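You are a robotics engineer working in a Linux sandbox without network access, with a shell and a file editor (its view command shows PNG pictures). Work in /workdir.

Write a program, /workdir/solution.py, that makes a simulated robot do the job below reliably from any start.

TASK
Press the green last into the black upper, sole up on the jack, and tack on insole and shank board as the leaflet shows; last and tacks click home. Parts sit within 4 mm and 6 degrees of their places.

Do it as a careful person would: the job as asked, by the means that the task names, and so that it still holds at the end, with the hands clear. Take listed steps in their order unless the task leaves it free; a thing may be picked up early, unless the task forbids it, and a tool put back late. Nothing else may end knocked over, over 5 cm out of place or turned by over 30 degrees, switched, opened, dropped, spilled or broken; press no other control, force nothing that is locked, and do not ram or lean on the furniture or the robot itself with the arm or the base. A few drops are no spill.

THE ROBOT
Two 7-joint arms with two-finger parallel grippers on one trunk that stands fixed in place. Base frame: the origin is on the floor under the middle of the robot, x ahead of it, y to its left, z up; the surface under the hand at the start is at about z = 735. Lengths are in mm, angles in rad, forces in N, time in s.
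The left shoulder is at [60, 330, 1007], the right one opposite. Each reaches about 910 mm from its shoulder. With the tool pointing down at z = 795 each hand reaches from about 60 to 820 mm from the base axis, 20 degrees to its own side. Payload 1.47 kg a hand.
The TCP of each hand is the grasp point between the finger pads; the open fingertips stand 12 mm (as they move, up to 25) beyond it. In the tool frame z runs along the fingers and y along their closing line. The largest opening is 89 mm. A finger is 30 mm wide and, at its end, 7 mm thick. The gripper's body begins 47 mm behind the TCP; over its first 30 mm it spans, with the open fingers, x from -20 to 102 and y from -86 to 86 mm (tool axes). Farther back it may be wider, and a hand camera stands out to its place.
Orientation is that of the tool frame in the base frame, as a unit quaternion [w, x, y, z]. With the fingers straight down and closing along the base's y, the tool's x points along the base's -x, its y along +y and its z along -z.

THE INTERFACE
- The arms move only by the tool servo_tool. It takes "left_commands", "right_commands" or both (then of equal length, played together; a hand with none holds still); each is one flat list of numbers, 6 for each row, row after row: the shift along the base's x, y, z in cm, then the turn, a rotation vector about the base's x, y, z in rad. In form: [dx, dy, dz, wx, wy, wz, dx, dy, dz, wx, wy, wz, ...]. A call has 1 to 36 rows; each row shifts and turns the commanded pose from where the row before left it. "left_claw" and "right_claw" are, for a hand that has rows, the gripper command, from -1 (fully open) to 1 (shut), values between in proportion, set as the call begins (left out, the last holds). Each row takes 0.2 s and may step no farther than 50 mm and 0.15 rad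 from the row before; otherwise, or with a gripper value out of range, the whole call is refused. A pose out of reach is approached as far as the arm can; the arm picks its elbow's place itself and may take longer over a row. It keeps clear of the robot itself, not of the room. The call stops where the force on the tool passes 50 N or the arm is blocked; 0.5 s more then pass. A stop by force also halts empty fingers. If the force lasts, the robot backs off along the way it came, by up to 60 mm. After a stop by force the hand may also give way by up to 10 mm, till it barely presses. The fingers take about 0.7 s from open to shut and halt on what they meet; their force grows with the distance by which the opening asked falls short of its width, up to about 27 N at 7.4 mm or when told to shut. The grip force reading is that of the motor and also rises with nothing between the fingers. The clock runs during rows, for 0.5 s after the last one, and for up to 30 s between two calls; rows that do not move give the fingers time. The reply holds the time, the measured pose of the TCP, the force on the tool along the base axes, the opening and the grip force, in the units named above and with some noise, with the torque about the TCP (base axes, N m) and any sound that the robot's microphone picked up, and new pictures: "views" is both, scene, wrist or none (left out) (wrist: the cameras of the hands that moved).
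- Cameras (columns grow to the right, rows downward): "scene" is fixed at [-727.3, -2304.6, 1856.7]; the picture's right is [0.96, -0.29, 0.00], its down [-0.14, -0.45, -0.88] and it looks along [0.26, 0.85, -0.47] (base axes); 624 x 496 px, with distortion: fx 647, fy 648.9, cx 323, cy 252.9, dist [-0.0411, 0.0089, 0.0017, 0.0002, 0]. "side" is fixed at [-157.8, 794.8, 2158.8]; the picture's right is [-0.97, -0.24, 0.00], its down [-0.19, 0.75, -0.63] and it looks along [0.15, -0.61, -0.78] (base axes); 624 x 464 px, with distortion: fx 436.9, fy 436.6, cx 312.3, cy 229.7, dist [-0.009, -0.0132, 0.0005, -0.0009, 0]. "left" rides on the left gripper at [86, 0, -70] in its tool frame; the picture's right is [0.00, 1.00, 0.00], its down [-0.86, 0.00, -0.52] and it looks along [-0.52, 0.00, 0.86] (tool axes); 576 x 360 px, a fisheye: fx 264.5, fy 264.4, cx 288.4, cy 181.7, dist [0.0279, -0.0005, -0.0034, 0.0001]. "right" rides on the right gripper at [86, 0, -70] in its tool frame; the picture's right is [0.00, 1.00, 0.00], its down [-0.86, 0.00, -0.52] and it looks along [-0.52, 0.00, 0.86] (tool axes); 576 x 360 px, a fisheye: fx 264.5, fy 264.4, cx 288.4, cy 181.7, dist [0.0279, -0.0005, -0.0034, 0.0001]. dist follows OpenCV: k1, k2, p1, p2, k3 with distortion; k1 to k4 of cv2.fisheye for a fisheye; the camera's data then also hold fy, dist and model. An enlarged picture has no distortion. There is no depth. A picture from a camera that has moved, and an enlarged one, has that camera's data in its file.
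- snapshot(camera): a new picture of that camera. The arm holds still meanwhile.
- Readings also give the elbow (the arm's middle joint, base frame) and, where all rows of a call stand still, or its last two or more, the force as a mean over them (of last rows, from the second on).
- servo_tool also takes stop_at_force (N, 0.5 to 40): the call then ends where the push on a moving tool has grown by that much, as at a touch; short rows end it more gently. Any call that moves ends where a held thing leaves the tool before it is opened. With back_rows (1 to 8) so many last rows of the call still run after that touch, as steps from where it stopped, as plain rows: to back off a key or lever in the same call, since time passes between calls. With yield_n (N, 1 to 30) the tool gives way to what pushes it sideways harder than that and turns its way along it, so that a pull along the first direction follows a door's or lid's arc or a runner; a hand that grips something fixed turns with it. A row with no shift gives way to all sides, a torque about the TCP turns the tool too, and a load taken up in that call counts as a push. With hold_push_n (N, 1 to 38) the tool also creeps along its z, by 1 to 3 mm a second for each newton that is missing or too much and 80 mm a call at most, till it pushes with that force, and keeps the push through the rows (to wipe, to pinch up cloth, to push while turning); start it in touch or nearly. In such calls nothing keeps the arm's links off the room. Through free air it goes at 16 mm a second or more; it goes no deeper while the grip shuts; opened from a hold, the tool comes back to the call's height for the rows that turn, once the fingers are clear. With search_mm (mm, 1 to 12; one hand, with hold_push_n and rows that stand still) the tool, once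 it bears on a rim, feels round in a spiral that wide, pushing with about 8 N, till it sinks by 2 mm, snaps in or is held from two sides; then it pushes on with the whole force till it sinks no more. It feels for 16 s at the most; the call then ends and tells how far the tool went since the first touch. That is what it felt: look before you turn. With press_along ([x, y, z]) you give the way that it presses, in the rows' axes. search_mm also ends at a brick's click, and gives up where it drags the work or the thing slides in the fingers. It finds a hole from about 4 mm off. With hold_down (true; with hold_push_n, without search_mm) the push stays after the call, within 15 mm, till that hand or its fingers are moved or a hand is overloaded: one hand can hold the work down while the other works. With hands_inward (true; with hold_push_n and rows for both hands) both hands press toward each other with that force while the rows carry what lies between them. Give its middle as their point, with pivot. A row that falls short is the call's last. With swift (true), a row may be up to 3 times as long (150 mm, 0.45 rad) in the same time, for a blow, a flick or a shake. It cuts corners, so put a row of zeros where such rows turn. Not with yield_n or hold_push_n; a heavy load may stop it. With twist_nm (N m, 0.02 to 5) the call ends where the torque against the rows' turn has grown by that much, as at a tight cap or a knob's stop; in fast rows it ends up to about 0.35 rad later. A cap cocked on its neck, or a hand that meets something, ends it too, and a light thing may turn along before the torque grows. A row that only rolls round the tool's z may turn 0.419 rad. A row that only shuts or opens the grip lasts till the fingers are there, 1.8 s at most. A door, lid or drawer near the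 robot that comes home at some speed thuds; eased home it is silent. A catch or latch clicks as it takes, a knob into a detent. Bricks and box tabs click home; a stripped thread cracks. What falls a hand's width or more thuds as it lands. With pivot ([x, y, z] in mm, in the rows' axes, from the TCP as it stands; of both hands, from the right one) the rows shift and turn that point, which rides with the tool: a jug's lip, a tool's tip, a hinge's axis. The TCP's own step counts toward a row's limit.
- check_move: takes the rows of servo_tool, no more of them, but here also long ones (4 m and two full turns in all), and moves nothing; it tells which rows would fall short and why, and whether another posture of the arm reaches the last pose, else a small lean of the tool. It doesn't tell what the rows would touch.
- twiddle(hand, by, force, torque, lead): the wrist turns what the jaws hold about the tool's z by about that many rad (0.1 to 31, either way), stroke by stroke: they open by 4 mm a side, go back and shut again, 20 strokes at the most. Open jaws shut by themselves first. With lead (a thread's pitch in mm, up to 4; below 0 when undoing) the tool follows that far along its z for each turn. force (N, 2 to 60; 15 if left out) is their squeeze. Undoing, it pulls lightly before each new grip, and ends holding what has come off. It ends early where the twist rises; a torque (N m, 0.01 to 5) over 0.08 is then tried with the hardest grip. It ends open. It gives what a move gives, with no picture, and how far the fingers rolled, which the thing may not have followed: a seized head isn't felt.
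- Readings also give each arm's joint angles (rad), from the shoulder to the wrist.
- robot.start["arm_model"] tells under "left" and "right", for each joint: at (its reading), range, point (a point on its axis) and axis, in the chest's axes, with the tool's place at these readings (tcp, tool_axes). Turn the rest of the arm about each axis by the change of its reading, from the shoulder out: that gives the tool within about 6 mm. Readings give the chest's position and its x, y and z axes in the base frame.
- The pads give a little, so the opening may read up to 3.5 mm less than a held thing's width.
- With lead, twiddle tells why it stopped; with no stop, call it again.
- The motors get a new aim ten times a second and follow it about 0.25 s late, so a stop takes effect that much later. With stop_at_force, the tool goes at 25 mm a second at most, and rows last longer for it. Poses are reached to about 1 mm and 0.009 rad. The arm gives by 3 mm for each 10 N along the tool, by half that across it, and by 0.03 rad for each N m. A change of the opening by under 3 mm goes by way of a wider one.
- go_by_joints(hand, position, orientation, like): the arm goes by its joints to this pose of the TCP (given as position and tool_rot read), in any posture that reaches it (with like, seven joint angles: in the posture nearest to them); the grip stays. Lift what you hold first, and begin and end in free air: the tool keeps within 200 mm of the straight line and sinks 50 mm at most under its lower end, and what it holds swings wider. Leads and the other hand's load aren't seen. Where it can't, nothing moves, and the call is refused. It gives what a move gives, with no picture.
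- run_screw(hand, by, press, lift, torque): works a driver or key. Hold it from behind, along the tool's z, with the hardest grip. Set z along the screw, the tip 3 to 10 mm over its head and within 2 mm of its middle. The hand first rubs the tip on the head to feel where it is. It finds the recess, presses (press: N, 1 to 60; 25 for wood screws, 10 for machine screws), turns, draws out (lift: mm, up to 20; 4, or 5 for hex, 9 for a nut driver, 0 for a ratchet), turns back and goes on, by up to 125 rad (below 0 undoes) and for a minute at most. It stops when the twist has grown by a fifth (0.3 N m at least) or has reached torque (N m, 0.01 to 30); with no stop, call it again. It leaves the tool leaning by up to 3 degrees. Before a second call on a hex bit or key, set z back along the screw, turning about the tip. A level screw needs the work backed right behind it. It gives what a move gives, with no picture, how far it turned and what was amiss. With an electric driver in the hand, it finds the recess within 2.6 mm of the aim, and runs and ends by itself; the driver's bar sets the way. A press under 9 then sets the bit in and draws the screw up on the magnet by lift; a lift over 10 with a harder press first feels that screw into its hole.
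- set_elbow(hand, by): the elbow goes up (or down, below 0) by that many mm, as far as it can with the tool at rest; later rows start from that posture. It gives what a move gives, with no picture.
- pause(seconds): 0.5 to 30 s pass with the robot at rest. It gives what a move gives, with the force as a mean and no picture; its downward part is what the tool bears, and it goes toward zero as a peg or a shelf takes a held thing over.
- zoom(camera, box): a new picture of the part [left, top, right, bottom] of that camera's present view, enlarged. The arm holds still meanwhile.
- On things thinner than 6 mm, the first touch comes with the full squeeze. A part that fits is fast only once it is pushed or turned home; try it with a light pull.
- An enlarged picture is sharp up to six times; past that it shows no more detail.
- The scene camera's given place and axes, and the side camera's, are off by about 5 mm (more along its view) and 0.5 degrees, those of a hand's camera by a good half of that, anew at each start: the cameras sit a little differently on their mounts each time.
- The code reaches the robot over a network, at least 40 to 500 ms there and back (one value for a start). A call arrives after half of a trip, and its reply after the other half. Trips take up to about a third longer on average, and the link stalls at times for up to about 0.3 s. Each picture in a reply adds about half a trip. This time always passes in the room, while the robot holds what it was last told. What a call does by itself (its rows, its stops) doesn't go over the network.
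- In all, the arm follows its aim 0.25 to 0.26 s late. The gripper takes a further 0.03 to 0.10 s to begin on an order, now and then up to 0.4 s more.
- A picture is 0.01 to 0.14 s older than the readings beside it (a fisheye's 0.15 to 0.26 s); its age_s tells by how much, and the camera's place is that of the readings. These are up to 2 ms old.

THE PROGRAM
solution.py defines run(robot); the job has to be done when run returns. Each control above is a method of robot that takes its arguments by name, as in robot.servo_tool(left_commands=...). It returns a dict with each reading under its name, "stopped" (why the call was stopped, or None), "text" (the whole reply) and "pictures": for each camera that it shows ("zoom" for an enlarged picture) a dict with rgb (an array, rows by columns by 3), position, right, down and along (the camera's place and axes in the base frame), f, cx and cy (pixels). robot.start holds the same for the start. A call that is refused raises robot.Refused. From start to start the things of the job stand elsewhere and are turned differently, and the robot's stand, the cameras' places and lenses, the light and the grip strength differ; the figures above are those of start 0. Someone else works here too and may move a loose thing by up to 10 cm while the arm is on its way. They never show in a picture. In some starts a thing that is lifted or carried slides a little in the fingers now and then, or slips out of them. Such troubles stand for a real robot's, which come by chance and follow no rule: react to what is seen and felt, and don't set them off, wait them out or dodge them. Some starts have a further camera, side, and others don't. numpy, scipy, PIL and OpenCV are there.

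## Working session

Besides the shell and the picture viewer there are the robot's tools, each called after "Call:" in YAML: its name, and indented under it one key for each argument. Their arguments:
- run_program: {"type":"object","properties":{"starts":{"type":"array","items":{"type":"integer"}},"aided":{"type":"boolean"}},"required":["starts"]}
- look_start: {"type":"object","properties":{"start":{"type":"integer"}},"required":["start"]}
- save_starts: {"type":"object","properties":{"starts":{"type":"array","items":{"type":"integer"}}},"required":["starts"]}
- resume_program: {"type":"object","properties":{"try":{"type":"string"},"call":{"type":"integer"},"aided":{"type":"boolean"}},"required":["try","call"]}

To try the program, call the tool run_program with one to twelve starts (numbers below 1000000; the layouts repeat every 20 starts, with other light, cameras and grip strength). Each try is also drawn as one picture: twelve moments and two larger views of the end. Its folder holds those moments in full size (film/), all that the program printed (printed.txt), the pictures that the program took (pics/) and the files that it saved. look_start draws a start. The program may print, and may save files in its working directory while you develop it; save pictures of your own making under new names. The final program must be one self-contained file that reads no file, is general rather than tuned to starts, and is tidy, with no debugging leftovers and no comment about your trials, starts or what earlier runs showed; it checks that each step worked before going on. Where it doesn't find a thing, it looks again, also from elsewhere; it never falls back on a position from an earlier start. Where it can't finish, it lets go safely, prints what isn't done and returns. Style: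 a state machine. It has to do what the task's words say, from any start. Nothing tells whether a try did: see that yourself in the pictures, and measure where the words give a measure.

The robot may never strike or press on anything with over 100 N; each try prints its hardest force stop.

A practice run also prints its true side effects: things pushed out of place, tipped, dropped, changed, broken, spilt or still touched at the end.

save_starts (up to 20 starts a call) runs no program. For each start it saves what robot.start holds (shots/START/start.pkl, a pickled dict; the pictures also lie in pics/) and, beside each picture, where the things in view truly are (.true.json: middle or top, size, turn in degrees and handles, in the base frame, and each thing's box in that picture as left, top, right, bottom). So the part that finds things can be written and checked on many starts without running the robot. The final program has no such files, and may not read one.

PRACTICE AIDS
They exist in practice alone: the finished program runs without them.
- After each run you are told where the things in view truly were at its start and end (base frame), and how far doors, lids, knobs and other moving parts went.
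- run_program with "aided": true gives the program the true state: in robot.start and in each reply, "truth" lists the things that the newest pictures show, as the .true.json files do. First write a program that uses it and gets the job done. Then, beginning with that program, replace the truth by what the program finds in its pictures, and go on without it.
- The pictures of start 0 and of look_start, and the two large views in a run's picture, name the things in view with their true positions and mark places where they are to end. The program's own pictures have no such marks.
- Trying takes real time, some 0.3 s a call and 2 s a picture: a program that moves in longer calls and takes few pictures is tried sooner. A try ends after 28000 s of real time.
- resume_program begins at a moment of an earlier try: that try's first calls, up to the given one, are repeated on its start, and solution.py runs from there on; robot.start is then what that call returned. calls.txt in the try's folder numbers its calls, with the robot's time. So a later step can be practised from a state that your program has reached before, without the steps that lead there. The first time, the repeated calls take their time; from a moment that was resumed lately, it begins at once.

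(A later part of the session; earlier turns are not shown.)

```bash
cd /workdir && cat src/40_job*
```

```text
# ---------------------------------------------------------------- the job

State = enum.Enum("State", """SURVEY CALIBRATE NEXT PICK_SHOE TURN_SHOE SEAT_SHOE CHECK_JACK PRESS_LAST PICK_SHEET LAY_SHEET
                              CHECK_SHEET FIND_TACK PICK_TACK MOVE_TACK DRIVE_TACK PRESS_TACK INSPECT RECOVER
                              GIVE_UP DONE""")

STRAYS = Tack("clearing of the jack", 0, 0)  # tacks that lie where the shoe would cover them are first laid aside
PARTS = (UPPER, LAST, INSOLE, SHANK, *TACKS)
ABOVE = [(0, 0), (12, 180), (25, 180)]
PATIENCE = 10  # troubles with one part before giving up


class Job:
    """Each state is a method that returns the next state, or raises Trouble, which leads to RECOVER."""

    def __init__(self, robot):
        self.cell = Cell(robot)
        self.left, self.right = self.cell.arms
        self.blocks = self.cell.blocks
        self.todo = [STRAYS, *PARTS]
        self.troubles = collections.Counter()
        self.uncalibrated = [self.right, self.left]
        self.views, self.rounds, self.heads, self.seen = [], 0, [], {}
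        self.jack = self.jack_view = self.plan = self.seat = self.tack = None

    def run(self):
        state = State.SURVEY
        while state is not State.DONE:
            try:
                state = getattr(self, state.name.lower())()
            except Exception as trouble:  # whatever goes wrong, the hands must end up safe
                print(f"{state.name}: {trouble}")
                state = State.DONE if state is State.GIVE_UP else State.RECOVER

    @property
    def part(self):
        return self.todo[0] if self.todo else None

    @property
    def holder(self):
        return next((arm for arm in self.cell.arms if arm.grip), None)

    @property
    def worker(self):
        """The arm that works at the jack: the right one, on the side of the sheets, if it reaches there with ease."""
        tool = Pose(self.jack @ [-30, 0, 220], DOWNWARD)
        return self.right if self.right.posture(tool) is not None else self.left

    @property
    def placed(self):
        """The parts that are on the jack once the present one is."""
        return [part for part in PARTS if part not in self.todo[1:]]

    @property
    def latches(self):
        """How many things should have clicked home by the end of the present step."""
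        return sum(part is LAST or part in TACKS for part in self.placed)

    def finished(self):
        print(f"done: {self.todo.pop(0).name}")
        return State.NEXT

    def next(self):
        if self.jack is None:
            return State.SURVEY
        if self.uncalibrated:
            return State.CALIBRATE
        if self.part is None:
            return State.INSPECT
        return {Shoe: State.PICK_SHOE, Sheet: State.PICK_SHEET, Tack: State.FIND_TACK}[type(self.part)]

    # -- looking round

    def look_round(self):
        """Wide views of the bench, from other places each time."""
        shift = np.array([(0, 0, 0), (-70, 50, 0), (50, -60, 0)][self.rounds % 3])
        self.rounds, views = self.rounds + 1, []
        for arm in self.cell.arms:
            arm.park()
            arm.claw(OPEN)
        for arm, places in ((self.left, ((450, 400, 0), (680, 280, 25), (480, 170, 0))),
                            (self.right, ((450, -280, 0), (680, -120, 25), (480, -30, 0)))):
            for x, y, tilt in places:
                target = shift + [x, y, BENCH]
                if arm.aim(target, 400, [(tilt, 180), (tilt + 15, 180)]):
                    views.append(arm.picture(target, 400))
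            arm.park()
        self.views, self.plan = views, Plan(views, np.array([560, 0, BENCH]), 620, 4.0)
        self.spot_heads()

    def spot_heads(self):
        """Notes the spots in the wide views that may be tacks, but not those printed on a leaflet."""
        spots = []
        for view in self.views:
            for pixel, mask in find_heads(view, BENCH):
                spot, around = self.under(view, pixel), cv2.dilate(np.uint8(mask), disc(10)) > mask
                if paint(view, "mat")[around].mean() > 0.4 or not any(b.shades(spot) for b in self.blocks["leaflets"]):
                    spots.append((np.linalg.norm(pixel - view.centre), spot))
        self.heads = []
        for _, spot in sorted(spots, key=first):
            if all(np.linalg.norm(spot - other) > 15 for other in self.heads):
                self.heads.append(spot)

    def under(self, view, pixel):
        """Where the head of a tack is that shows at this pixel: on the shoe's sole or else on the bench."""
        if self.seat is not None:
            spot = view.on_plane(pixel, self.seat.p + 11 * Z)
            if cv2.pointPolygonTest(np.float32(INSOLE.outline), tuple((self.seat.inv @ spot)[:2]), True) > -6:
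                return spot
        return view.on_plane(pixel, (BENCH + 10) * Z)

    def leads(self, pattern, level, least):
        """The poses at which the wide views show something like the pattern, best first."""
        if not self.views:
            self.look_round()
        found = [pattern.search(view, view.on_plane(view.centre, level * Z), 320) for view in self.views]
        poses = []
        for score, pose in sorted(found, key=first, reverse=True):
            if score > least and all(pose.off(other)[0] > 40 for other in poses):
                poses.append(pose)
        return poses

    def places(self, part):
        """Where to look for a shoe or a sheet: first where it was last seen, then by the wide views."""
        if part in self.seen:
            yield self.seen.pop(part)
        if isinstance(part, Sheet):
            yield from self.leads(part.pattern, BENCH + RAILS + THICK, 0.55)
        else:
            yield from (pose for pose in self.leads(part.pattern, BENCH, 0.3) if pose.off(self.jack)[0] > 45)
        if self.troubles[part]:
            yield self.seat @ part.on_seat if isinstance(part, Sheet) else self.jack

    def survey(self):
        """Finds the jack and what stands in the arms' way. Till then the bench is taken to be full of things."""
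        self.blocks["bench"] = [Block(Pose(), (150, 1100), (-1000, 1000), (0, BENCH + 90))]
        self.blocks["leaflets"] = [Block(Pose(BENCH * Z), (540, 1100), (-1000, 1000), (0, 270), LEAN)]
        for rough in self.leads(JACK, BENCH, 0.45):
            self.blocks["leaflets"] = self.plan.leaflets(rough.p[0] + 130) or self.blocks["leaflets"]
            view = self.left.look(rough.p, 170, 300, ABOVE)[0]
            score, jack = JACK.search(view, rough.p, 25, heading(rough.R[:, 0]), 12)
            if score > 0.55:
                break
        else:
            raise Trouble("the jack is not in sight")
        self.jack, self.jack_view = jack, view
        self.blocks.update(jack_blocks(jack))
        self.spot_heads()
        for shoe in (UPPER, LAST):
            for rough in itertools.islice(self.places(shoe), 1):
                self.seen[shoe] = rough
                self.blocks[shoe] = shoe.blocks(shoe.resting(rough.p, heading(rough.R[:, 0]), 180))
        self.blocks["bench"] = [Block(Pose(), (150, 1100), (-1000, 1000), (0, BENCH + 25))]
        self.left.park()
        return State.NEXT

    def calibrate(self):
        """Learns how a camera sits on its hand, from the holes of the two sheets seen from many sides."""
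        arm, sheets = self.uncalibrated[0], {}
        for sheet in (INSOLE, SHANK):
            for rough in itertools.islice(self.places(sheet), 1):
                self.seen[sheet], sheets[sheet] = rough, []
        if INSOLE not in sheets:
            raise Trouble("the insole is not in sight")
        target = self.seen[INSOLE] @ [-10, -35, 0]
        for tilt, azimuth, distance, roll in ((0, 0, 300, 0), (35, 90, 240, 0), (30, 135, 240, 70), (35, 180, 240, -60),
                                              (30, -90, 240, 0), (0, 0, 200, 0), (25, 0, 240, 0)):
            directions = [(tilt, azimuth * arm.side), (tilt - 12, azimuth * arm.side)]
            if arm.aim(target, distance, directions, rolls=arm.side * np.array([roll, roll / 2, 30, -30])):
                view = arm.picture(target, 125)
                for sheet, sightings in sheets.items():
                    rough = self.seen[sheet]
                    score, pose = sheet.pattern.best(view, rough.p, 20, 1.5, [heading(rough.R[:, 0])])
                    sightings += sight_holes([view], pose, sheet.holes, 5) if score > 0.55 else []
        arm.park()
        sheets = {sheet: sightings for sheet, sightings in sheets.items() if len(sightings) >= 3 * len(sheet.holes)}
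        if INSOLE not in sheets:
            raise Trouble("the insole's holes were seen too seldom")
        mount, miss = fit_mount(list(sheets.values()), [self.seen[sheet] for sheet in sheets])
        if miss > 0.5:
            raise Trouble(f"the views of the {arm.name} camera do not agree")
        self.uncalibrated.pop(0).mount = mount
        if arm is self.left:
            self.jack_view.pose = self.jack_view.given @ mount
            self.jack = JACK.search(self.jack_view, self.jack.p, 12, heading(self.jack.R[:, 0]), 6)[1]
            self.blocks.update(jack_blocks(self.jack))
        return State.NEXT

    # -- upper and last

    def find_shoe(self, shoe):
        for rough in self.places(shoe):
            arm = self.cell.nearer(rough.p)[0]
            arm.other.park()
            views = arm.look(np.r_[rough.p[:2], BENCH + 35], 170, 310, ABOVE, arm.beside(40), [(40, 180), (28, 180), (30, 0)])
            attitudes = [turn(Z, heading(rough.R[:, 0]) + yaw) for yaw in (0, 15, -15, 180, 195, 165)]
            agree, pose = fit_loose_shoe(shoe, views, np.r_[rough.p[:2], BENCH + 45], attitudes)
            if agree > 0.6:
                self.blocks[shoe] = shoe.blocks(pose)
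                return pose
        raise Trouble(f"the {shoe.name} is not where it was seen")

    def measure_shoe(self, arm, *tilts):
        """Fits the shoe in a hand to views from the other one, of which the first shows its profile."""
        shoe, held = arm.grip.part, arm.grip.held
        views = arm.other.look(arm.pose @ held @ shoe.solid.middle, 165, 300, *map(arm.other.beside, tilts))
        swung = [arm.pose @ Pose(R=turn(Y, swing)) @ held for swing in range(-78, 79, 6)]
        guesses = arm.pose @ held, max(match_shoe(shoe, views[0], swung, 25), key=first)[1]
        agree, pose = max((fit_shape(shoe.solid, views, guess, [8, 8, 8, 5, 5, 5]) for guess in guesses), key=first)
        if agree < 0.6:
            agree, pose = fit_loose_shoe(shoe, views, pose @ shoe.solid.middle, [pose.R for pose in swung[3::4]])
        if agree < 0.55 or len(views) < 2:
            raise Trouble(f"the {shoe.name} cannot be made out in the {arm.name} hand")
        arm.grip = arm.grip._replace(held=arm.pose.inv @ pose)

    def seating(self, arm, held, tips=(0,)):
        """The tool's pose that puts a held shoe on the jack, tipped by the first of these angles within reach; or None."""
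        for tip in tips:
            tool = self.jack @ SHOE_ON_JACK @ Pose(40 * Z, turn(Y, tip)) @ Pose(-40 * Z) @ held.inv
            if all(arm.posture(tool.shifted(height * Z)) is not None for height in (120, 0)):
                return tool
        return None

    def sole_grips(self, arm, shoe):
        """The grips by the sole with which the arm can put the shoe on the jack, even if it tips in the fingers."""
        return (grip for grip in shoe.sole_grips if all(self.seating(arm, grip.inv, [tip]) for tip in (-6, 6)))

    def shoe_ways(self, shoe, pose):
        """The arms and tool poses that come at the shoe from above, best first, with the pose that they give the shoe."""
        grips = list(itertools.product(self.cell.arms, shoe.other_grips))
        if pose.R[2, 2] < 0:
            grips += [(arm, grip) for arm in self.cell.nearer(pose.p) for grip in self.sole_grips(arm, shoe)]
        ways = []
        for roll, (arm, grip) in itertools.product((0, 18, -18), grips):
            rolled = pose @ Pose(30 * Z, turn(X, roll)) @ Pose(-30 * Z)
            slant = angle((rolled @ grip).R[:, 2], -Z)
            if slant < 55:
                ways.append(((slant + 1.5 * abs(roll)) // 20, (arm, rolled @ grip, rolled)))
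        return [way for _, way in sorted(ways, key=first)]

    def pick_shoe(self):
        """Takes the shoe however it lies. Unless that is by the sole, it has to be turned over."""
        shoe = self.part
        pose = self.find_shoe(shoe)
        for arm, tool, rolled in self.shoe_ways(shoe, pose):
            before, points = tool @ Pose(-70 * Z), tool @ hand_points(OPEN)
            room = min(self.cell.distance(points, (shoe, "bench")).min() + 4, points[:, 2].min() - BENCH)
            joints = arm.posture(before)
            if joints is not None and room > 2 and arm.follow([tool], joints):
                break
        else:
            raise Trouble(f"the fingers cannot get at the {shoe.name}")
        arm.other.park()
        arm.claw(OPEN)
        arm.travel(before, joints)
        agree, now = fit_shape(shoe.solid, [arm.picture(pose.p, 170)], pose, [4, 4, 0.3, 0.3, 0.3, 3], reach=(8, 4, 3))
        if agree < 0.45 or now.off(pose)[0] > 6:
            raise Trouble(f"the {shoe.name} has been moved")
        if arm.feel(tool, 6, step=8):
            raise Trouble(f"the fingers met something on their way to the {shoe.name}")
        arm.take(shoe, rolled, 0)
        del self.blocks[shoe]
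        arm.rise(np.clip(930 - arm.pose.p[2], 70, 120))
        return self.with_shoe(arm)

    def with_shoe(self, arm):
        return State.SEAT_SHOE if arm.grip.held.R[2, 2] > 0.5 else State.TURN_SHOE

    def handover(self, giver, shoe):
        """Where to hold the shoe out, beside the jack and well inside the bench, and the grip for the other hand."""
        side, held, grips = giver.side, giver.grip.held, list(self.sole_grips(giver.other, shoe))
        attitudes = turn(X, -90 * side), turn(Y, 180) @ turn(X, -90 * side), DOWNWARD, turn(Z, 180) @ DOWNWARD
        for up, aside, ahead, R in itertools.product((230, 260), (140, 80, 200, 0), (0, -60, 50, -120), attitudes):
            offer = Pose(self.jack.p + [ahead, aside * side, up] - R @ shoe.solid.middle, R)
            if (R @ held.R[2])[1] * side < -0.3 and giver.reaches(offer @ held.inv, 20) is not None:
                for grip in grips:
                    if all(giver.other.posture(offer @ grip @ Pose(-back * Z)) is not None for back in (0, 90)):
                        return offer, grip
        raise Trouble(f"there is no room to turn the {shoe.name} over")

    def turn_shoe(self):
        """One hand holds the shoe out on its side, and the other one takes it by the sole."""
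        shoe, giver = self.part, self.holder
        taker, source = giver.other, giver.grip.source
        offer, grip = self.handover(giver, shoe)
        upright = giver.pose.shifted((offer.p - giver.pose.p) * [1, 1, 0] + 35 * giver.side * Y)
        if giver.pose.R[2, 2] < -0.7 and giver.reaches(upright, 20) is not None:
< truncated lines 290-444 >
...norm((pose @ sheet.holes - goal @ sheet.holes)[:, :2], axis=1).max()
        if miss > 2.5:
            self.seen[sheet] = pose
            raise Trouble(f"the {sheet.name} lies {miss:.1f} mm off")
        return self.finished()

    # -- tacks

    def driven(self, spot):
        return any(np.linalg.norm(self.seat @ tack.hole + HEAD / 2 * Z - spot) < 11 for tack in TACKS if tack not in self.todo)

    def by_jack(self, spots, margin=0):
        return self.blocks["plate"][0].distance(np.atleast_2d(spots)) < 40 + margin

    def loose_heads(self):
        """The spots that may be loose tacks; while the jack is being cleared, only those close to it."""
        return [p for p in self.heads if not self.driven(p) and (self.part is not STRAYS or self.by_jack(p))]

    def find_tack(self):
        """Looks closely at one spot: from above, which also shows what stands round the tack, and from its side."""
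        if self.part is STRAYS and self.views and not self.loose_heads():
            return self.finished()
        if not (self.views and self.loose_heads()):
            self.look_round()
            if not self.loose_heads() and self.part is not STRAYS:
                raise Trouble("no loose tack is in sight")
            return State.FIND_TACK
        spot = self.loose_heads()[0]
        self.heads = [p for p in self.heads if p is not spot]
        self.blocks.pop("relief", None)
        for arm in self.cell.nearer(spot):
            arm.other.park()
            arm.claw(OPEN)
            if arm.aim(spot, 230, ABOVE):
                break
        else:
            return State.FIND_TACK
        wide = arm.picture(spot, 135)
        head = find_head(wide, spot, 70)
        if head is None:
            return State.FIND_TACK
        spot = wide.on_plane(head[0], spot)
        if angle(wide.pose.p - spot, Z) > 8 and arm.aim(spot, 230, ABOVE):
            wide = arm.picture(spot, 135)
        above, plan = arm.picture(spot, 42), Plan([wide], np.r_[spot[:2], BENCH], 130, 0.6)
        screened = {a: plan.screen(a) + plan.screen(a + 180) / 2 + abs(a - 120 * arm.side) / 1000 for a in range(-180, 180, 45)}
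        for azimuth in sorted(screened, key=screened.get)[:5]:
            if arm.aim(spot, 230, [(30, azimuth)]):
                tack = fit_tack([above, arm.picture(spot, 48)], spot, 22)
                if tack is not None and not self.driven(tack @ SPOOL.middle):
                    break
        else:
            return State.FIND_TACK
        floor = (tack @ SPOOL.middle)[2] - FLANGE
        if floor < BENCH + 4:
            floor, self.blocks["relief"] = BENCH, plan.relief(wide, tack, on_mat=True)
        elif self.blocks["plate"][0].distance(tack.p[None])[0] < 10:
            floor = BENCH + PLATE if floor < BENCH + 30 else floor
        elif floor < BENCH + 30 and not stands(tack):
            self.blocks["relief"] = plan.relief(wide, tack, on_mat=False)
        self.tack = tack, floor
        return State.PICK_TACK

    def room_for(self, tool, opening, floor=BENCH, without=()):
        """How far the hand stays from everything but the floor under its fingertips."""
        points = tool @ hand_points(int(opening))
        without = [*without, *(name for name, over in (("bench", -9), ("plate", 9), ("shoe", 99)) if floor > BENCH + over)]
        room = self.cell.distance(points[points[:, 2] < floor + 26], without).min()
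        return room if room < 1 else self.cell.distance(points, without).min()

    def choose_way(self, tack, floor):
        """The best grip for which there is room, with the arm for it and its posture over the tack; or None.

        After troubles the choice is a little random, so that the same one is not made over and over.
        """
        def cost(way):
            return way.cost - 10 * (way.ready and self.part is not STRAYS) + np.random.rand() * self.troubles[self.part] / 3

        best = np.inf, None
        for least, way in sorted(((cost(way), way) for way in tack_ways(tack, floor)), key=first):
            if least >= best[0]:
                break
            room = self.room_for(way.tool, way.opening, floor)
            room = room if room < 1.2 else min(room, self.room_for(way.tool, way.width, floor) + 0.5, 4)
            found = room >= 1.2 and least + 4 - room < best[0] and self.hover([way.tool])
            if found:
                best = least + 4 - room, (way, *found)
        return best[1]

    def hover(self, tools):
        """An arm that can be at these poses and above them, with its posture over the first; or None."""
        for arm in self.cell.nearer(tools[0].p):
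            joints = arm.posture(tools[0].shifted(70 * Z))
            if joints is not None and arm.follow(tools, joints):
                return arm, joints
        return None

    def pick_tack(self):
        """Takes the tack so that it can be driven or, failing that, so that it can be laid somewhere better."""
        tack, floor = self.tack
        choice, middle = self.choose_way(tack, floor), tack @ SPOOL.middle
        if choice is None:
            raise Trouble("the fingers cannot get at the tack")
        way, arm, joints = choice
        arm.other.park()
        arm.claw(way.opening)
        arm.travel(way.tool.shifted(70 * Z), joints)
        arm.glide(way.tool.shifted(26 * Z), step=15)
        arm.trim(way.tool.shifted(26 * Z))
        sight = np.linspace(middle, arm.pose @ CAMERA.p, 40)[3:]
        if self.cell.distance(sight, ["bench", "shoe"]).min() > 1 and not find_head(arm.picture(middle, 25), middle, 6):
            raise Trouble("the tack has been moved")
        self.blocks.pop("relief", None)
        if stands(tack):
            arm.feel(way.tool, 2, step=3)
        elif arm.feel(way.tool.shifted(-2.5 * Z), 2, step=3):
            arm.rise(0.5 + tip_reach(way.width) - tip_reach(way.opening))
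        if arm.pose.p[2] > way.tool.p[2] + 4.5:
            raise Trouble("the fingers met something on their way to the tack")
        arm.take(self.part, tack, 0)
        if way.ready:
            arm.grip.held.p[1] = 0
        arm.rise(30, step=10)
        arm.rise(90)
        self.heads = [p for p in self.heads if np.linalg.norm((p - middle)[:2]) > 14]
        return State.DRIVE_TACK if way.ready and self.part is not STRAYS else State.MOVE_TACK

    def bare_spots(self, near):
        """Places on the mat for a tack, best first: roomy, within easy reach and near to a point."""
        room = ndimage.distance_transform_edt(self.plan.mat) * self.plan.grain
        spots, room = self.plan.points[room > 22] + FLANGE * Z, room[room > 22]
        room = np.min([room, self.cell.distance(spots, ["bench"]) - 10, cdist(spots, self.heads + [near]).min(1) - 15], axis=0)
        far = np.maximum(np.abs(np.linalg.norm(spots[:, :2], axis=1) - 540) - 180, 0)
        worth = np.minimum(room, 42) - np.linalg.norm(spots - near, axis=1) / 30 - far / 6
        worth[(room < 22) | self.by_jack(spots, 8)] = -np.inf
        while np.isfinite(worth).any():
            spot = spots[worth.argmax()]
            worth[np.linalg.norm(spots - spot, axis=1) < 25] = -np.inf
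            yield spot

    def move_tack(self):
        """Lays the tack on a bare part of the bench, turned so that it can be taken ready for driving."""
        arm = self.holder
        held, source = arm.grip.held, arm.grip.source
        for spot, yaw in itertools.product(itertools.islice(self.bare_spots(source.p), 60), (180, 135, 225, 90, 270)):
            tack = tack_pose(spot, turn(Z, yaw) @ X)
            R = turn(Z, yaw - heading(source.R[:, 0])) @ (source @ held.inv).R
            tool = Pose(np.r_[(tack.p - R @ held.p)[:2], BENCH - (arm.skin(1) @ R[2]).min()], R)
            again = next(tack_ways(tack, BENCH)).tool
            if (min(self.room_for(tool, arm.gap + 14), self.room_for(again, 26, without=(UPPER, LAST))) > 8
                    and arm.posture(tool) is not None and arm.reaches(tool.shifted(50 * Z), 10) is not None
                    and self.hover([again])):
                break
        else:
            raise Trouble("there is no bare place for the tack")
        arm.carry(tool.shifted(max(50, arm.pose.p[2] - tool.p[2]) * Z))
        arm.glide(tool.shifted(20 * Z), step=20)
        arm.set_down(tool.shifted(-3 * Z), arm.gap + 14)
        self.heads.insert(0, spot)
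        self.troubles[self.part] += 0.5
        return State.FIND_TACK if self.troubles[self.part] < PATIENCE else State.GIVE_UP

    def drive_tack(self):
        """Brings the pin over its hole, as both cameras see them, and pushes the tack home."""
        arm, expected = self.holder, self.seat @ self.part.hole
        held, hole, aim = arm.grip.held, expected, expected
        upright = held.R[2, 0] > 0.7

        def over(spot, height):
            return Pose(spot + height * Z - R @ (held @ (PIN * X)), R)

        arm.other.park()
        for azimuth in arm.side * (np.array([0, 20, -20, 40, -40]) + (20 if upright else 90)):
            R = pin_down(held, azimuth)
            joints = arm.reaches(over(hole, 50), 12)
            if joints is not None and arm.follow([over(hole, -PIN)], joints):
                break
        else:
            raise Trouble("the hand cannot get over the hole")
        arm.carry(over(hole, 50), joints)
        sides = [sorted((azimuth + by, azimuth - by), key=lambda a: np.cos(np.radians(a))) for by in (115, 135, 90, 60)]
        arm.glide(over(hole, 18), step=15)
        if not arm.other.aim(hole + 10 * Z, 210, [(tilt, a) for tilt in (60, 50) for pair in sides for a in pair]):
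            raise Trouble("the other camera cannot get a view of the hole")
        arm.feel(over(hole, 7), 2, step=3)
        for _ in range(5):
            views = [arm.picture(hole + 12 * Z, 24), arm.other.picture(hole + 12 * Z, 26)]
            held = fit_held_tack(views, arm.pose, held)
            pixels = [find_hole(view, hole, 4.5) for view in views]
            if held is None or any(pixel is None for pixel in pixels):
                raise Trouble("the pin or its hole cannot be made out")
            hole = triangulate(views, pixels)
            aim = hole + np.clip((expected - hole) / 2, -0.8, 0.8) * [1, 1, 0]
            askew = angle(arm.pose.R @ held.R[:, 0], -Z)
            if askew > 20:
                raise Trouble("the tack has turned in the fingers")
            if askew < 6 and np.linalg.norm((arm.pose @ held @ (PIN * X) - aim)[:2]) < 0.7:
                break
            R = R if askew < 6 else pin_down(held, azimuth)
            arm.trim(over(aim, 6))
        self.sink(arm, arm.pose.shifted((over(aim, -PIN).p[2] - arm.pose.p[2]) * Z), heading(expected - hole))
        self.seat = self.seat.shifted((arm.pose @ held @ (PIN * X) - expected) * [1, 1, 0])
        arm.release(28)
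        arm.glide(arm.pose @ Pose(-45 * Z), step=15)
        arm.rise(50)
        self.blocks[self.part] = [Block(Pose(hole), (-7, 7), (-7, 7), (0, 18))]
        return State.PRESS_TACK

    def sink(self, arm, home, toward):
        """Pushes the tack down to its home. Where the pin is stopped it feels for the hole round about."""
        ring = [turn(Z, toward + by) @ X * 1.7 for by in (0, 60, -60, 120, -120, 180)]
        for shift in ring + [0 * X]:
            arm.feel(arm.pose.shifted((home.p[2] - 2 - arm.pose.p[2]) * Z), 4, step=2.5)
            short = arm.pose.p[2] - home.p[2]
            if short < 5:
                return arm.press(arm.pose.shifted(-(short + 7) * Z), self.latches)
            arm.rise(3)
            arm.trim(home.shifted(shift + (short + 3) * Z))
        raise Trouble("the pin does not find its hole")

    def misplaced(self, tacks):
        """Those of these tacks whose heads are not seen sitting on their sheet."""
        arm = self.worker
        arm.other.park()
        views = arm.look(self.seat @ [-10, 0, 10], 115, 240, ABOVE, arm.beside(45))
        arm.park()

        def sits(middle):
            heads = [find_head(view, middle, 14) for view in views]
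            return len(views) > 1 and all(heads) and np.linalg.norm(triangulate(views, [h[0] for h in heads]) - middle) < 5

        return [tack for tack in tacks if not sits(self.seat @ tack.hole + HEAD / 2 * Z)]

    def press_tack(self):
        """A tack that has clicked is home. One that has not is pressed on its head and then looked at."""
        self.press_home(self.seat)
        if self.cell.clicks < self.latches and self.misplaced([self.part]):
            del self.blocks[self.part]
            raise Trouble(f"the {self.part.name} has not gone home")
        return self.finished()

    # -- the end

    def inspect(self):
        """Sees that the tacks' heads sit on their sheets, and takes the hands away."""
        self.press_home(self.seat)
        misplaced = self.misplaced(TACKS)
        if misplaced and self.cell.clicks < self.latches:
            self.todo = misplaced
            raise Trouble("a tack has come out")
        print(f"{self.cell.clicks} of {self.latches} clicks heard, {len(TACKS) - len(misplaced)} tacks seen in their places")
        return State.DONE

    def recover(self):
        """Draws the hands back. A hand that still holds its part tries again; otherwise the part is looked for anew."""
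        self.troubles[self.part] += 1
        self.blocks.pop("relief", None)
        if self.troubles[self.part] > PATIENCE:
            return State.GIVE_UP
        for arm in self.cell.arms:
            if not arm.grip or not arm.holds():
                arm.withdraw()
        arm = self.holder
        if arm is None:
            self.views, self.seen = [], {}
            return State.CHECK_JACK if isinstance(self.part, Shoe) else State.NEXT
        with contextlib.suppress(Trouble):
            arm.rise(40)
        arm.other.park()
        if isinstance(self.part, Shoe):
            return self.with_shoe(arm)
        return State.LAY_SHEET if isinstance(self.part, Sheet) else State.MOVE_TACK

    def give_up(self):
        """Says what is left, puts down what is held and takes the hands away."""
        print("not done:", ", ".join(part.name for part in self.todo) or "the last look")
        for arm in self.cell.arms:
            if arm.grip:
                R = frame(arm.pose.R[:, 0], -Z) if arm.pose.R[2, 2] < -0.5 else DOWNWARD
                level = BENCH - (arm.skin(1) @ R[2]).min()
                spots = itertools.chain([arm.grip.source.p], self.bare_spots(arm.pose.p))
                tools = (Pose([x, y, level], R) for x, y, _ in spots)
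                with contextlib.suppress(Trouble, StopIteration):
                    tool = next(tool for tool in tools if arm.reaches(tool.shifted(45 * Z), 15) is not None)
                    arm.travel(tool.shifted(120 * Z))
                    arm.set_down(tool.shifted(-5 * Z), OPEN)
                arm.release(OPEN)
            with contextlib.suppress(Trouble):
                arm.park()
        return State.DONE


def run(robot):
    Job(robot).run()
```

```bash
cd /workdir && sed -n 288,446p src/40_job.py
```

```text
        upright = giver.pose.shifted((offer.p - giver.pose.p) * [1, 1, 0] + 35 * giver.side * Y)
        if giver.pose.R[2, 2] < -0.7 and giver.reaches(upright, 20) is not None:
            giver.carry(upright)
        giver.carry(offer @ giver.grip.held.inv)
        taker.claw(OPEN)
        self.measure_shoe(giver, 25, 75)
        if self.with_shoe(giver) is State.SEAT_SHOE:
            taker.park()
            return State.SEAT_SHOE
        if (giver.pose @ giver.grip.held).off(offer)[1] > 5:
            giver.carry(offer @ giver.grip.held.inv)
        pose = giver.pose @ giver.grip.held
        taker.travel(pose @ grip @ Pose(-80 * Z))
        if taker.feel(pose @ grip, 6, step=8):
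            raise Trouble(f"the {taker.name} hand met the {shoe.name} too soon")
        taker.take(shoe, pose, 0, source)
        giver.release(OPEN)
        giver.glide(giver.pose @ Pose(-110 * Z), step=25)
        giver.park()
        return State.SEAT_SHOE

    def seat_shoe(self):
        """Lowers the upper onto the jack, or the last into the upper till the fingers meet its rim."""
        shoe, arm = self.part, self.holder

        def seating():
            tool = self.seating(arm, arm.grip.held, (0, 5, -5, 10, -10, 15, -15, 22, -22))
            if tool is None:
                raise Trouble(f"the {shoe.name} cannot be held level over the jack")
            return tool

        arm.carry(seating().shifted(120 * Z))
        self.measure_shoe(arm, 80, 50)
        tool = seating()
        arm.glide(tool.shifted(110 * Z), step=15, swing=0.06)
        arm.trim(tool.shifted(110 * Z))
        arm.feel(tool.shifted(-4 * Z), 4, step=6)
        short = arm.pose.p[2] - tool.p[2]
        if short > (8 if shoe is UPPER else 34) + angle((tool @ arm.grip.held).R[:, 2], -Z):
            raise Trouble(f"the {shoe.name} met something {short:.0f} mm over its seat")
        arm.release(arm.gap + 26)
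        self.blocks["shoe"] = UPPER.blocks(self.jack @ SHOE_ON_JACK)
        arm.glide(arm.pose @ Pose(-70 * Z), step=20)
        return State.CHECK_JACK if shoe is UPPER else State.PRESS_LAST

    def check_jack(self):
        """Sees what is on the jack by now. A last that fell may have landed in the upper, or knocked it off."""
        goal = self.jack @ SHOE_ON_JACK
        self.right.park()
        self.left.claw(OPEN)
        views = self.left.look(goal @ [0, 0, 30], 165, 300, self.left.beside(55), ABOVE)
        agree, pose = fit_shape(UPPER.solid, views, goal, [5, 5, 3, 3, 3, 3])
        if agree < 0.55 or max(pose.off(goal)) > 6:
            if self.blocks.pop("shoe", None):
                self.todo = [UPPER] + [part for part in self.todo if part is not UPPER]
                raise Trouble("the upper does not sit on the jack")
            return State.PICK_SHOE
        self.blocks["shoe"] = UPPER.blocks(goal)
        if self.part is UPPER:
            return self.finished()
        self.left.park()
        return State.PRESS_LAST if self.measure_holes(LAST_HOLES, self.jack @ SEAT_ON_JACK) else State.PICK_SHOE

    def measure_holes(self, holes, pose):
        """The pose of the last or of a sheet on it, by its holes as seen from above and from the side; or None."""
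        target, arm = pose @ [-10, 0, 0], self.worker
        views = arm.look(target, 105, 220, ABOVE) + arm.other.look(target, 105, 260, arm.other.beside(50))
        return fit_holes(sight_holes(views, pose, holes, 9), pose, len(holes) + 1, rise=4, tilt=1.5)

    def press_home(self, seat):
        """Presses with shut fingers on the tacks and on the sole, till all that should have clicked home has."""
        sole = THICK * sum(isinstance(part, Sheet) for part in self.placed)
        spots = [tack.hole + HEAD * Z for tack in TACKS[::-1] if tack in self.placed]
        for spot in spots + [np.array([x, 0, sole]) for x in (-47, -66, 40, -66)]:
            if self.cell.clicks >= self.latches:
                break
            tool = seat @ Pose(spot + tip_reach(0) * Z, DOWNWARD)
            arm = self.worker if self.worker.posture(tool) is not None else self.worker.other
            arm.other.park()
            arm.claw(0)
            arm.carry(tool.shifted(50 * Z))
            arm.press(tool.shifted(-12 * Z), self.latches)
            arm.glide(tool.shifted(60 * Z), step=20)
        for arm in self.cell.arms:
            arm.claw(OPEN)

    def press_last(self):
        seat = self.jack @ SEAT_ON_JACK
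        self.press_home(seat)
        self.seat = self.measure_holes(LAST_HOLES, seat)
        if self.seat is None or self.cell.clicks < self.latches and self.seat.p[2] > seat.p[2] + 2:
            raise Trouble("the last has not gone home")
        return self.finished()

    # -- insole and shank board

    def find_sheet(self, sheet, arm):
        for rough in self.places(sheet):
            views = arm.look(rough @ sheet.points.mean(0), 145, 260, ABOVE, arm.beside(30))
            score, pose = sheet.pattern.search(views[0], rough.p, 45, heading(rough.R[:, 0]), 24)
            sightings = sight_holes(views, pose, sheet.holes, 10) if score > 0.6 else []
            pose = fit_holes(sightings, pose, len(sheet.holes) + 1, rise=15, tilt=2)
            if pose is not None:
                return pose
        raise Trouble(f"the {sheet.name} is not where it was seen")

    def pick_sheet(self):
        """Takes the sheet by its edges with a light squeeze, the fingertips a little below it."""
        sheet, arm = self.part, self.worker
        arm.other.park()
        pose = self.find_sheet(sheet, arm)
        tool = pose @ Pose([sheet.GRIP, sheet.centre, tip_reach(sheet.width) - THICK - 2.5], DOWNWARD)
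        arm.claw(sheet.width + 16)
        arm.travel(tool.shifted(60 * Z))
        arm.glide(tool.shifted(14 * Z), step=15)
        if find_hole(arm.picture(pose.p, 22), pose.p, 3) is None:
            raise Trouble(f"the {sheet.name} has been moved")
        if not arm.feel(tool, 2, step=3):
            arm.trim(tool)
        elif arm.pose.p[2] > tool.p[2] + 4:
            raise Trouble(f"the fingers met something on their way to the {sheet.name}")
        arm.take(sheet, pose, sheet.width - 5)
        arm.rise(30, step=10)
        arm.rise(max(40, self.seat.p[2] + 60 - arm.pose.p[2] + tip_reach(arm.gap)), step=30)
        return State.LAY_SHEET

    def lay_sheet(self):
        """Brings the sheet's holes over those of the last and lets go, the fingertips just clear of the shoe."""
        sheet, arm, goal = self.part, self.holder, self.seat @ self.part.on_seat
        held = arm.grip.held
        arm.carry(goal.shifted(45 * Z) @ held.inv)
        arm.other.aim(goal @ [-10, 0, 0], 260, arm.other.beside(55))
        arm.glide(goal.shifted(16 * Z) @ held.inv, step=15)
        for leeway in (12, 3, 3, 3):
            pose = arm.pose @ held
            sightings = sight_holes([arm.other.picture(pose @ [-10, 0, 0], 105)], pose, sheet.holes, leeway)
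            for hole in sheet.holes[:2]:
                sightings += sight_holes([arm.picture(pose @ hole, 16 + leeway)], pose, [hole], leeway)
            pose = fit_holes(sightings, pose, 3, rise=2, tilt=2)
            if pose is None:
                raise Trouble(f"the {sheet.name} cannot be made out in the hand")
            held = arm.pose.inv @ pose
            if leeway < 12 and np.linalg.norm((pose @ sheet.holes - goal @ sheet.holes)[:, :2], axis=1).max() < 0.7:
                break
            arm.trim(goal.shifted(4 * Z) @ held.inv)
        arm.release(arm.gap + 12)
        arm.rise(60)
        arm.claw(OPEN)
        return State.CHECK_SHEET

    def check_sheet(self):
        sheet, goal = self.part, self.seat @ self.part.on_seat
        self.press_home(self.seat)
        pose = self.measure_holes(sheet.holes, goal)
        if pose is None:
            raise Trouble(f"the holes of the {sheet.name} do not show where they should")
        miss = np.linalg.norm((pose @ sheet.holes - goal @ sheet.holes)[:, :2], axis=1).max()
        if miss > 2.5:
            self.seen[sheet] = pose
```

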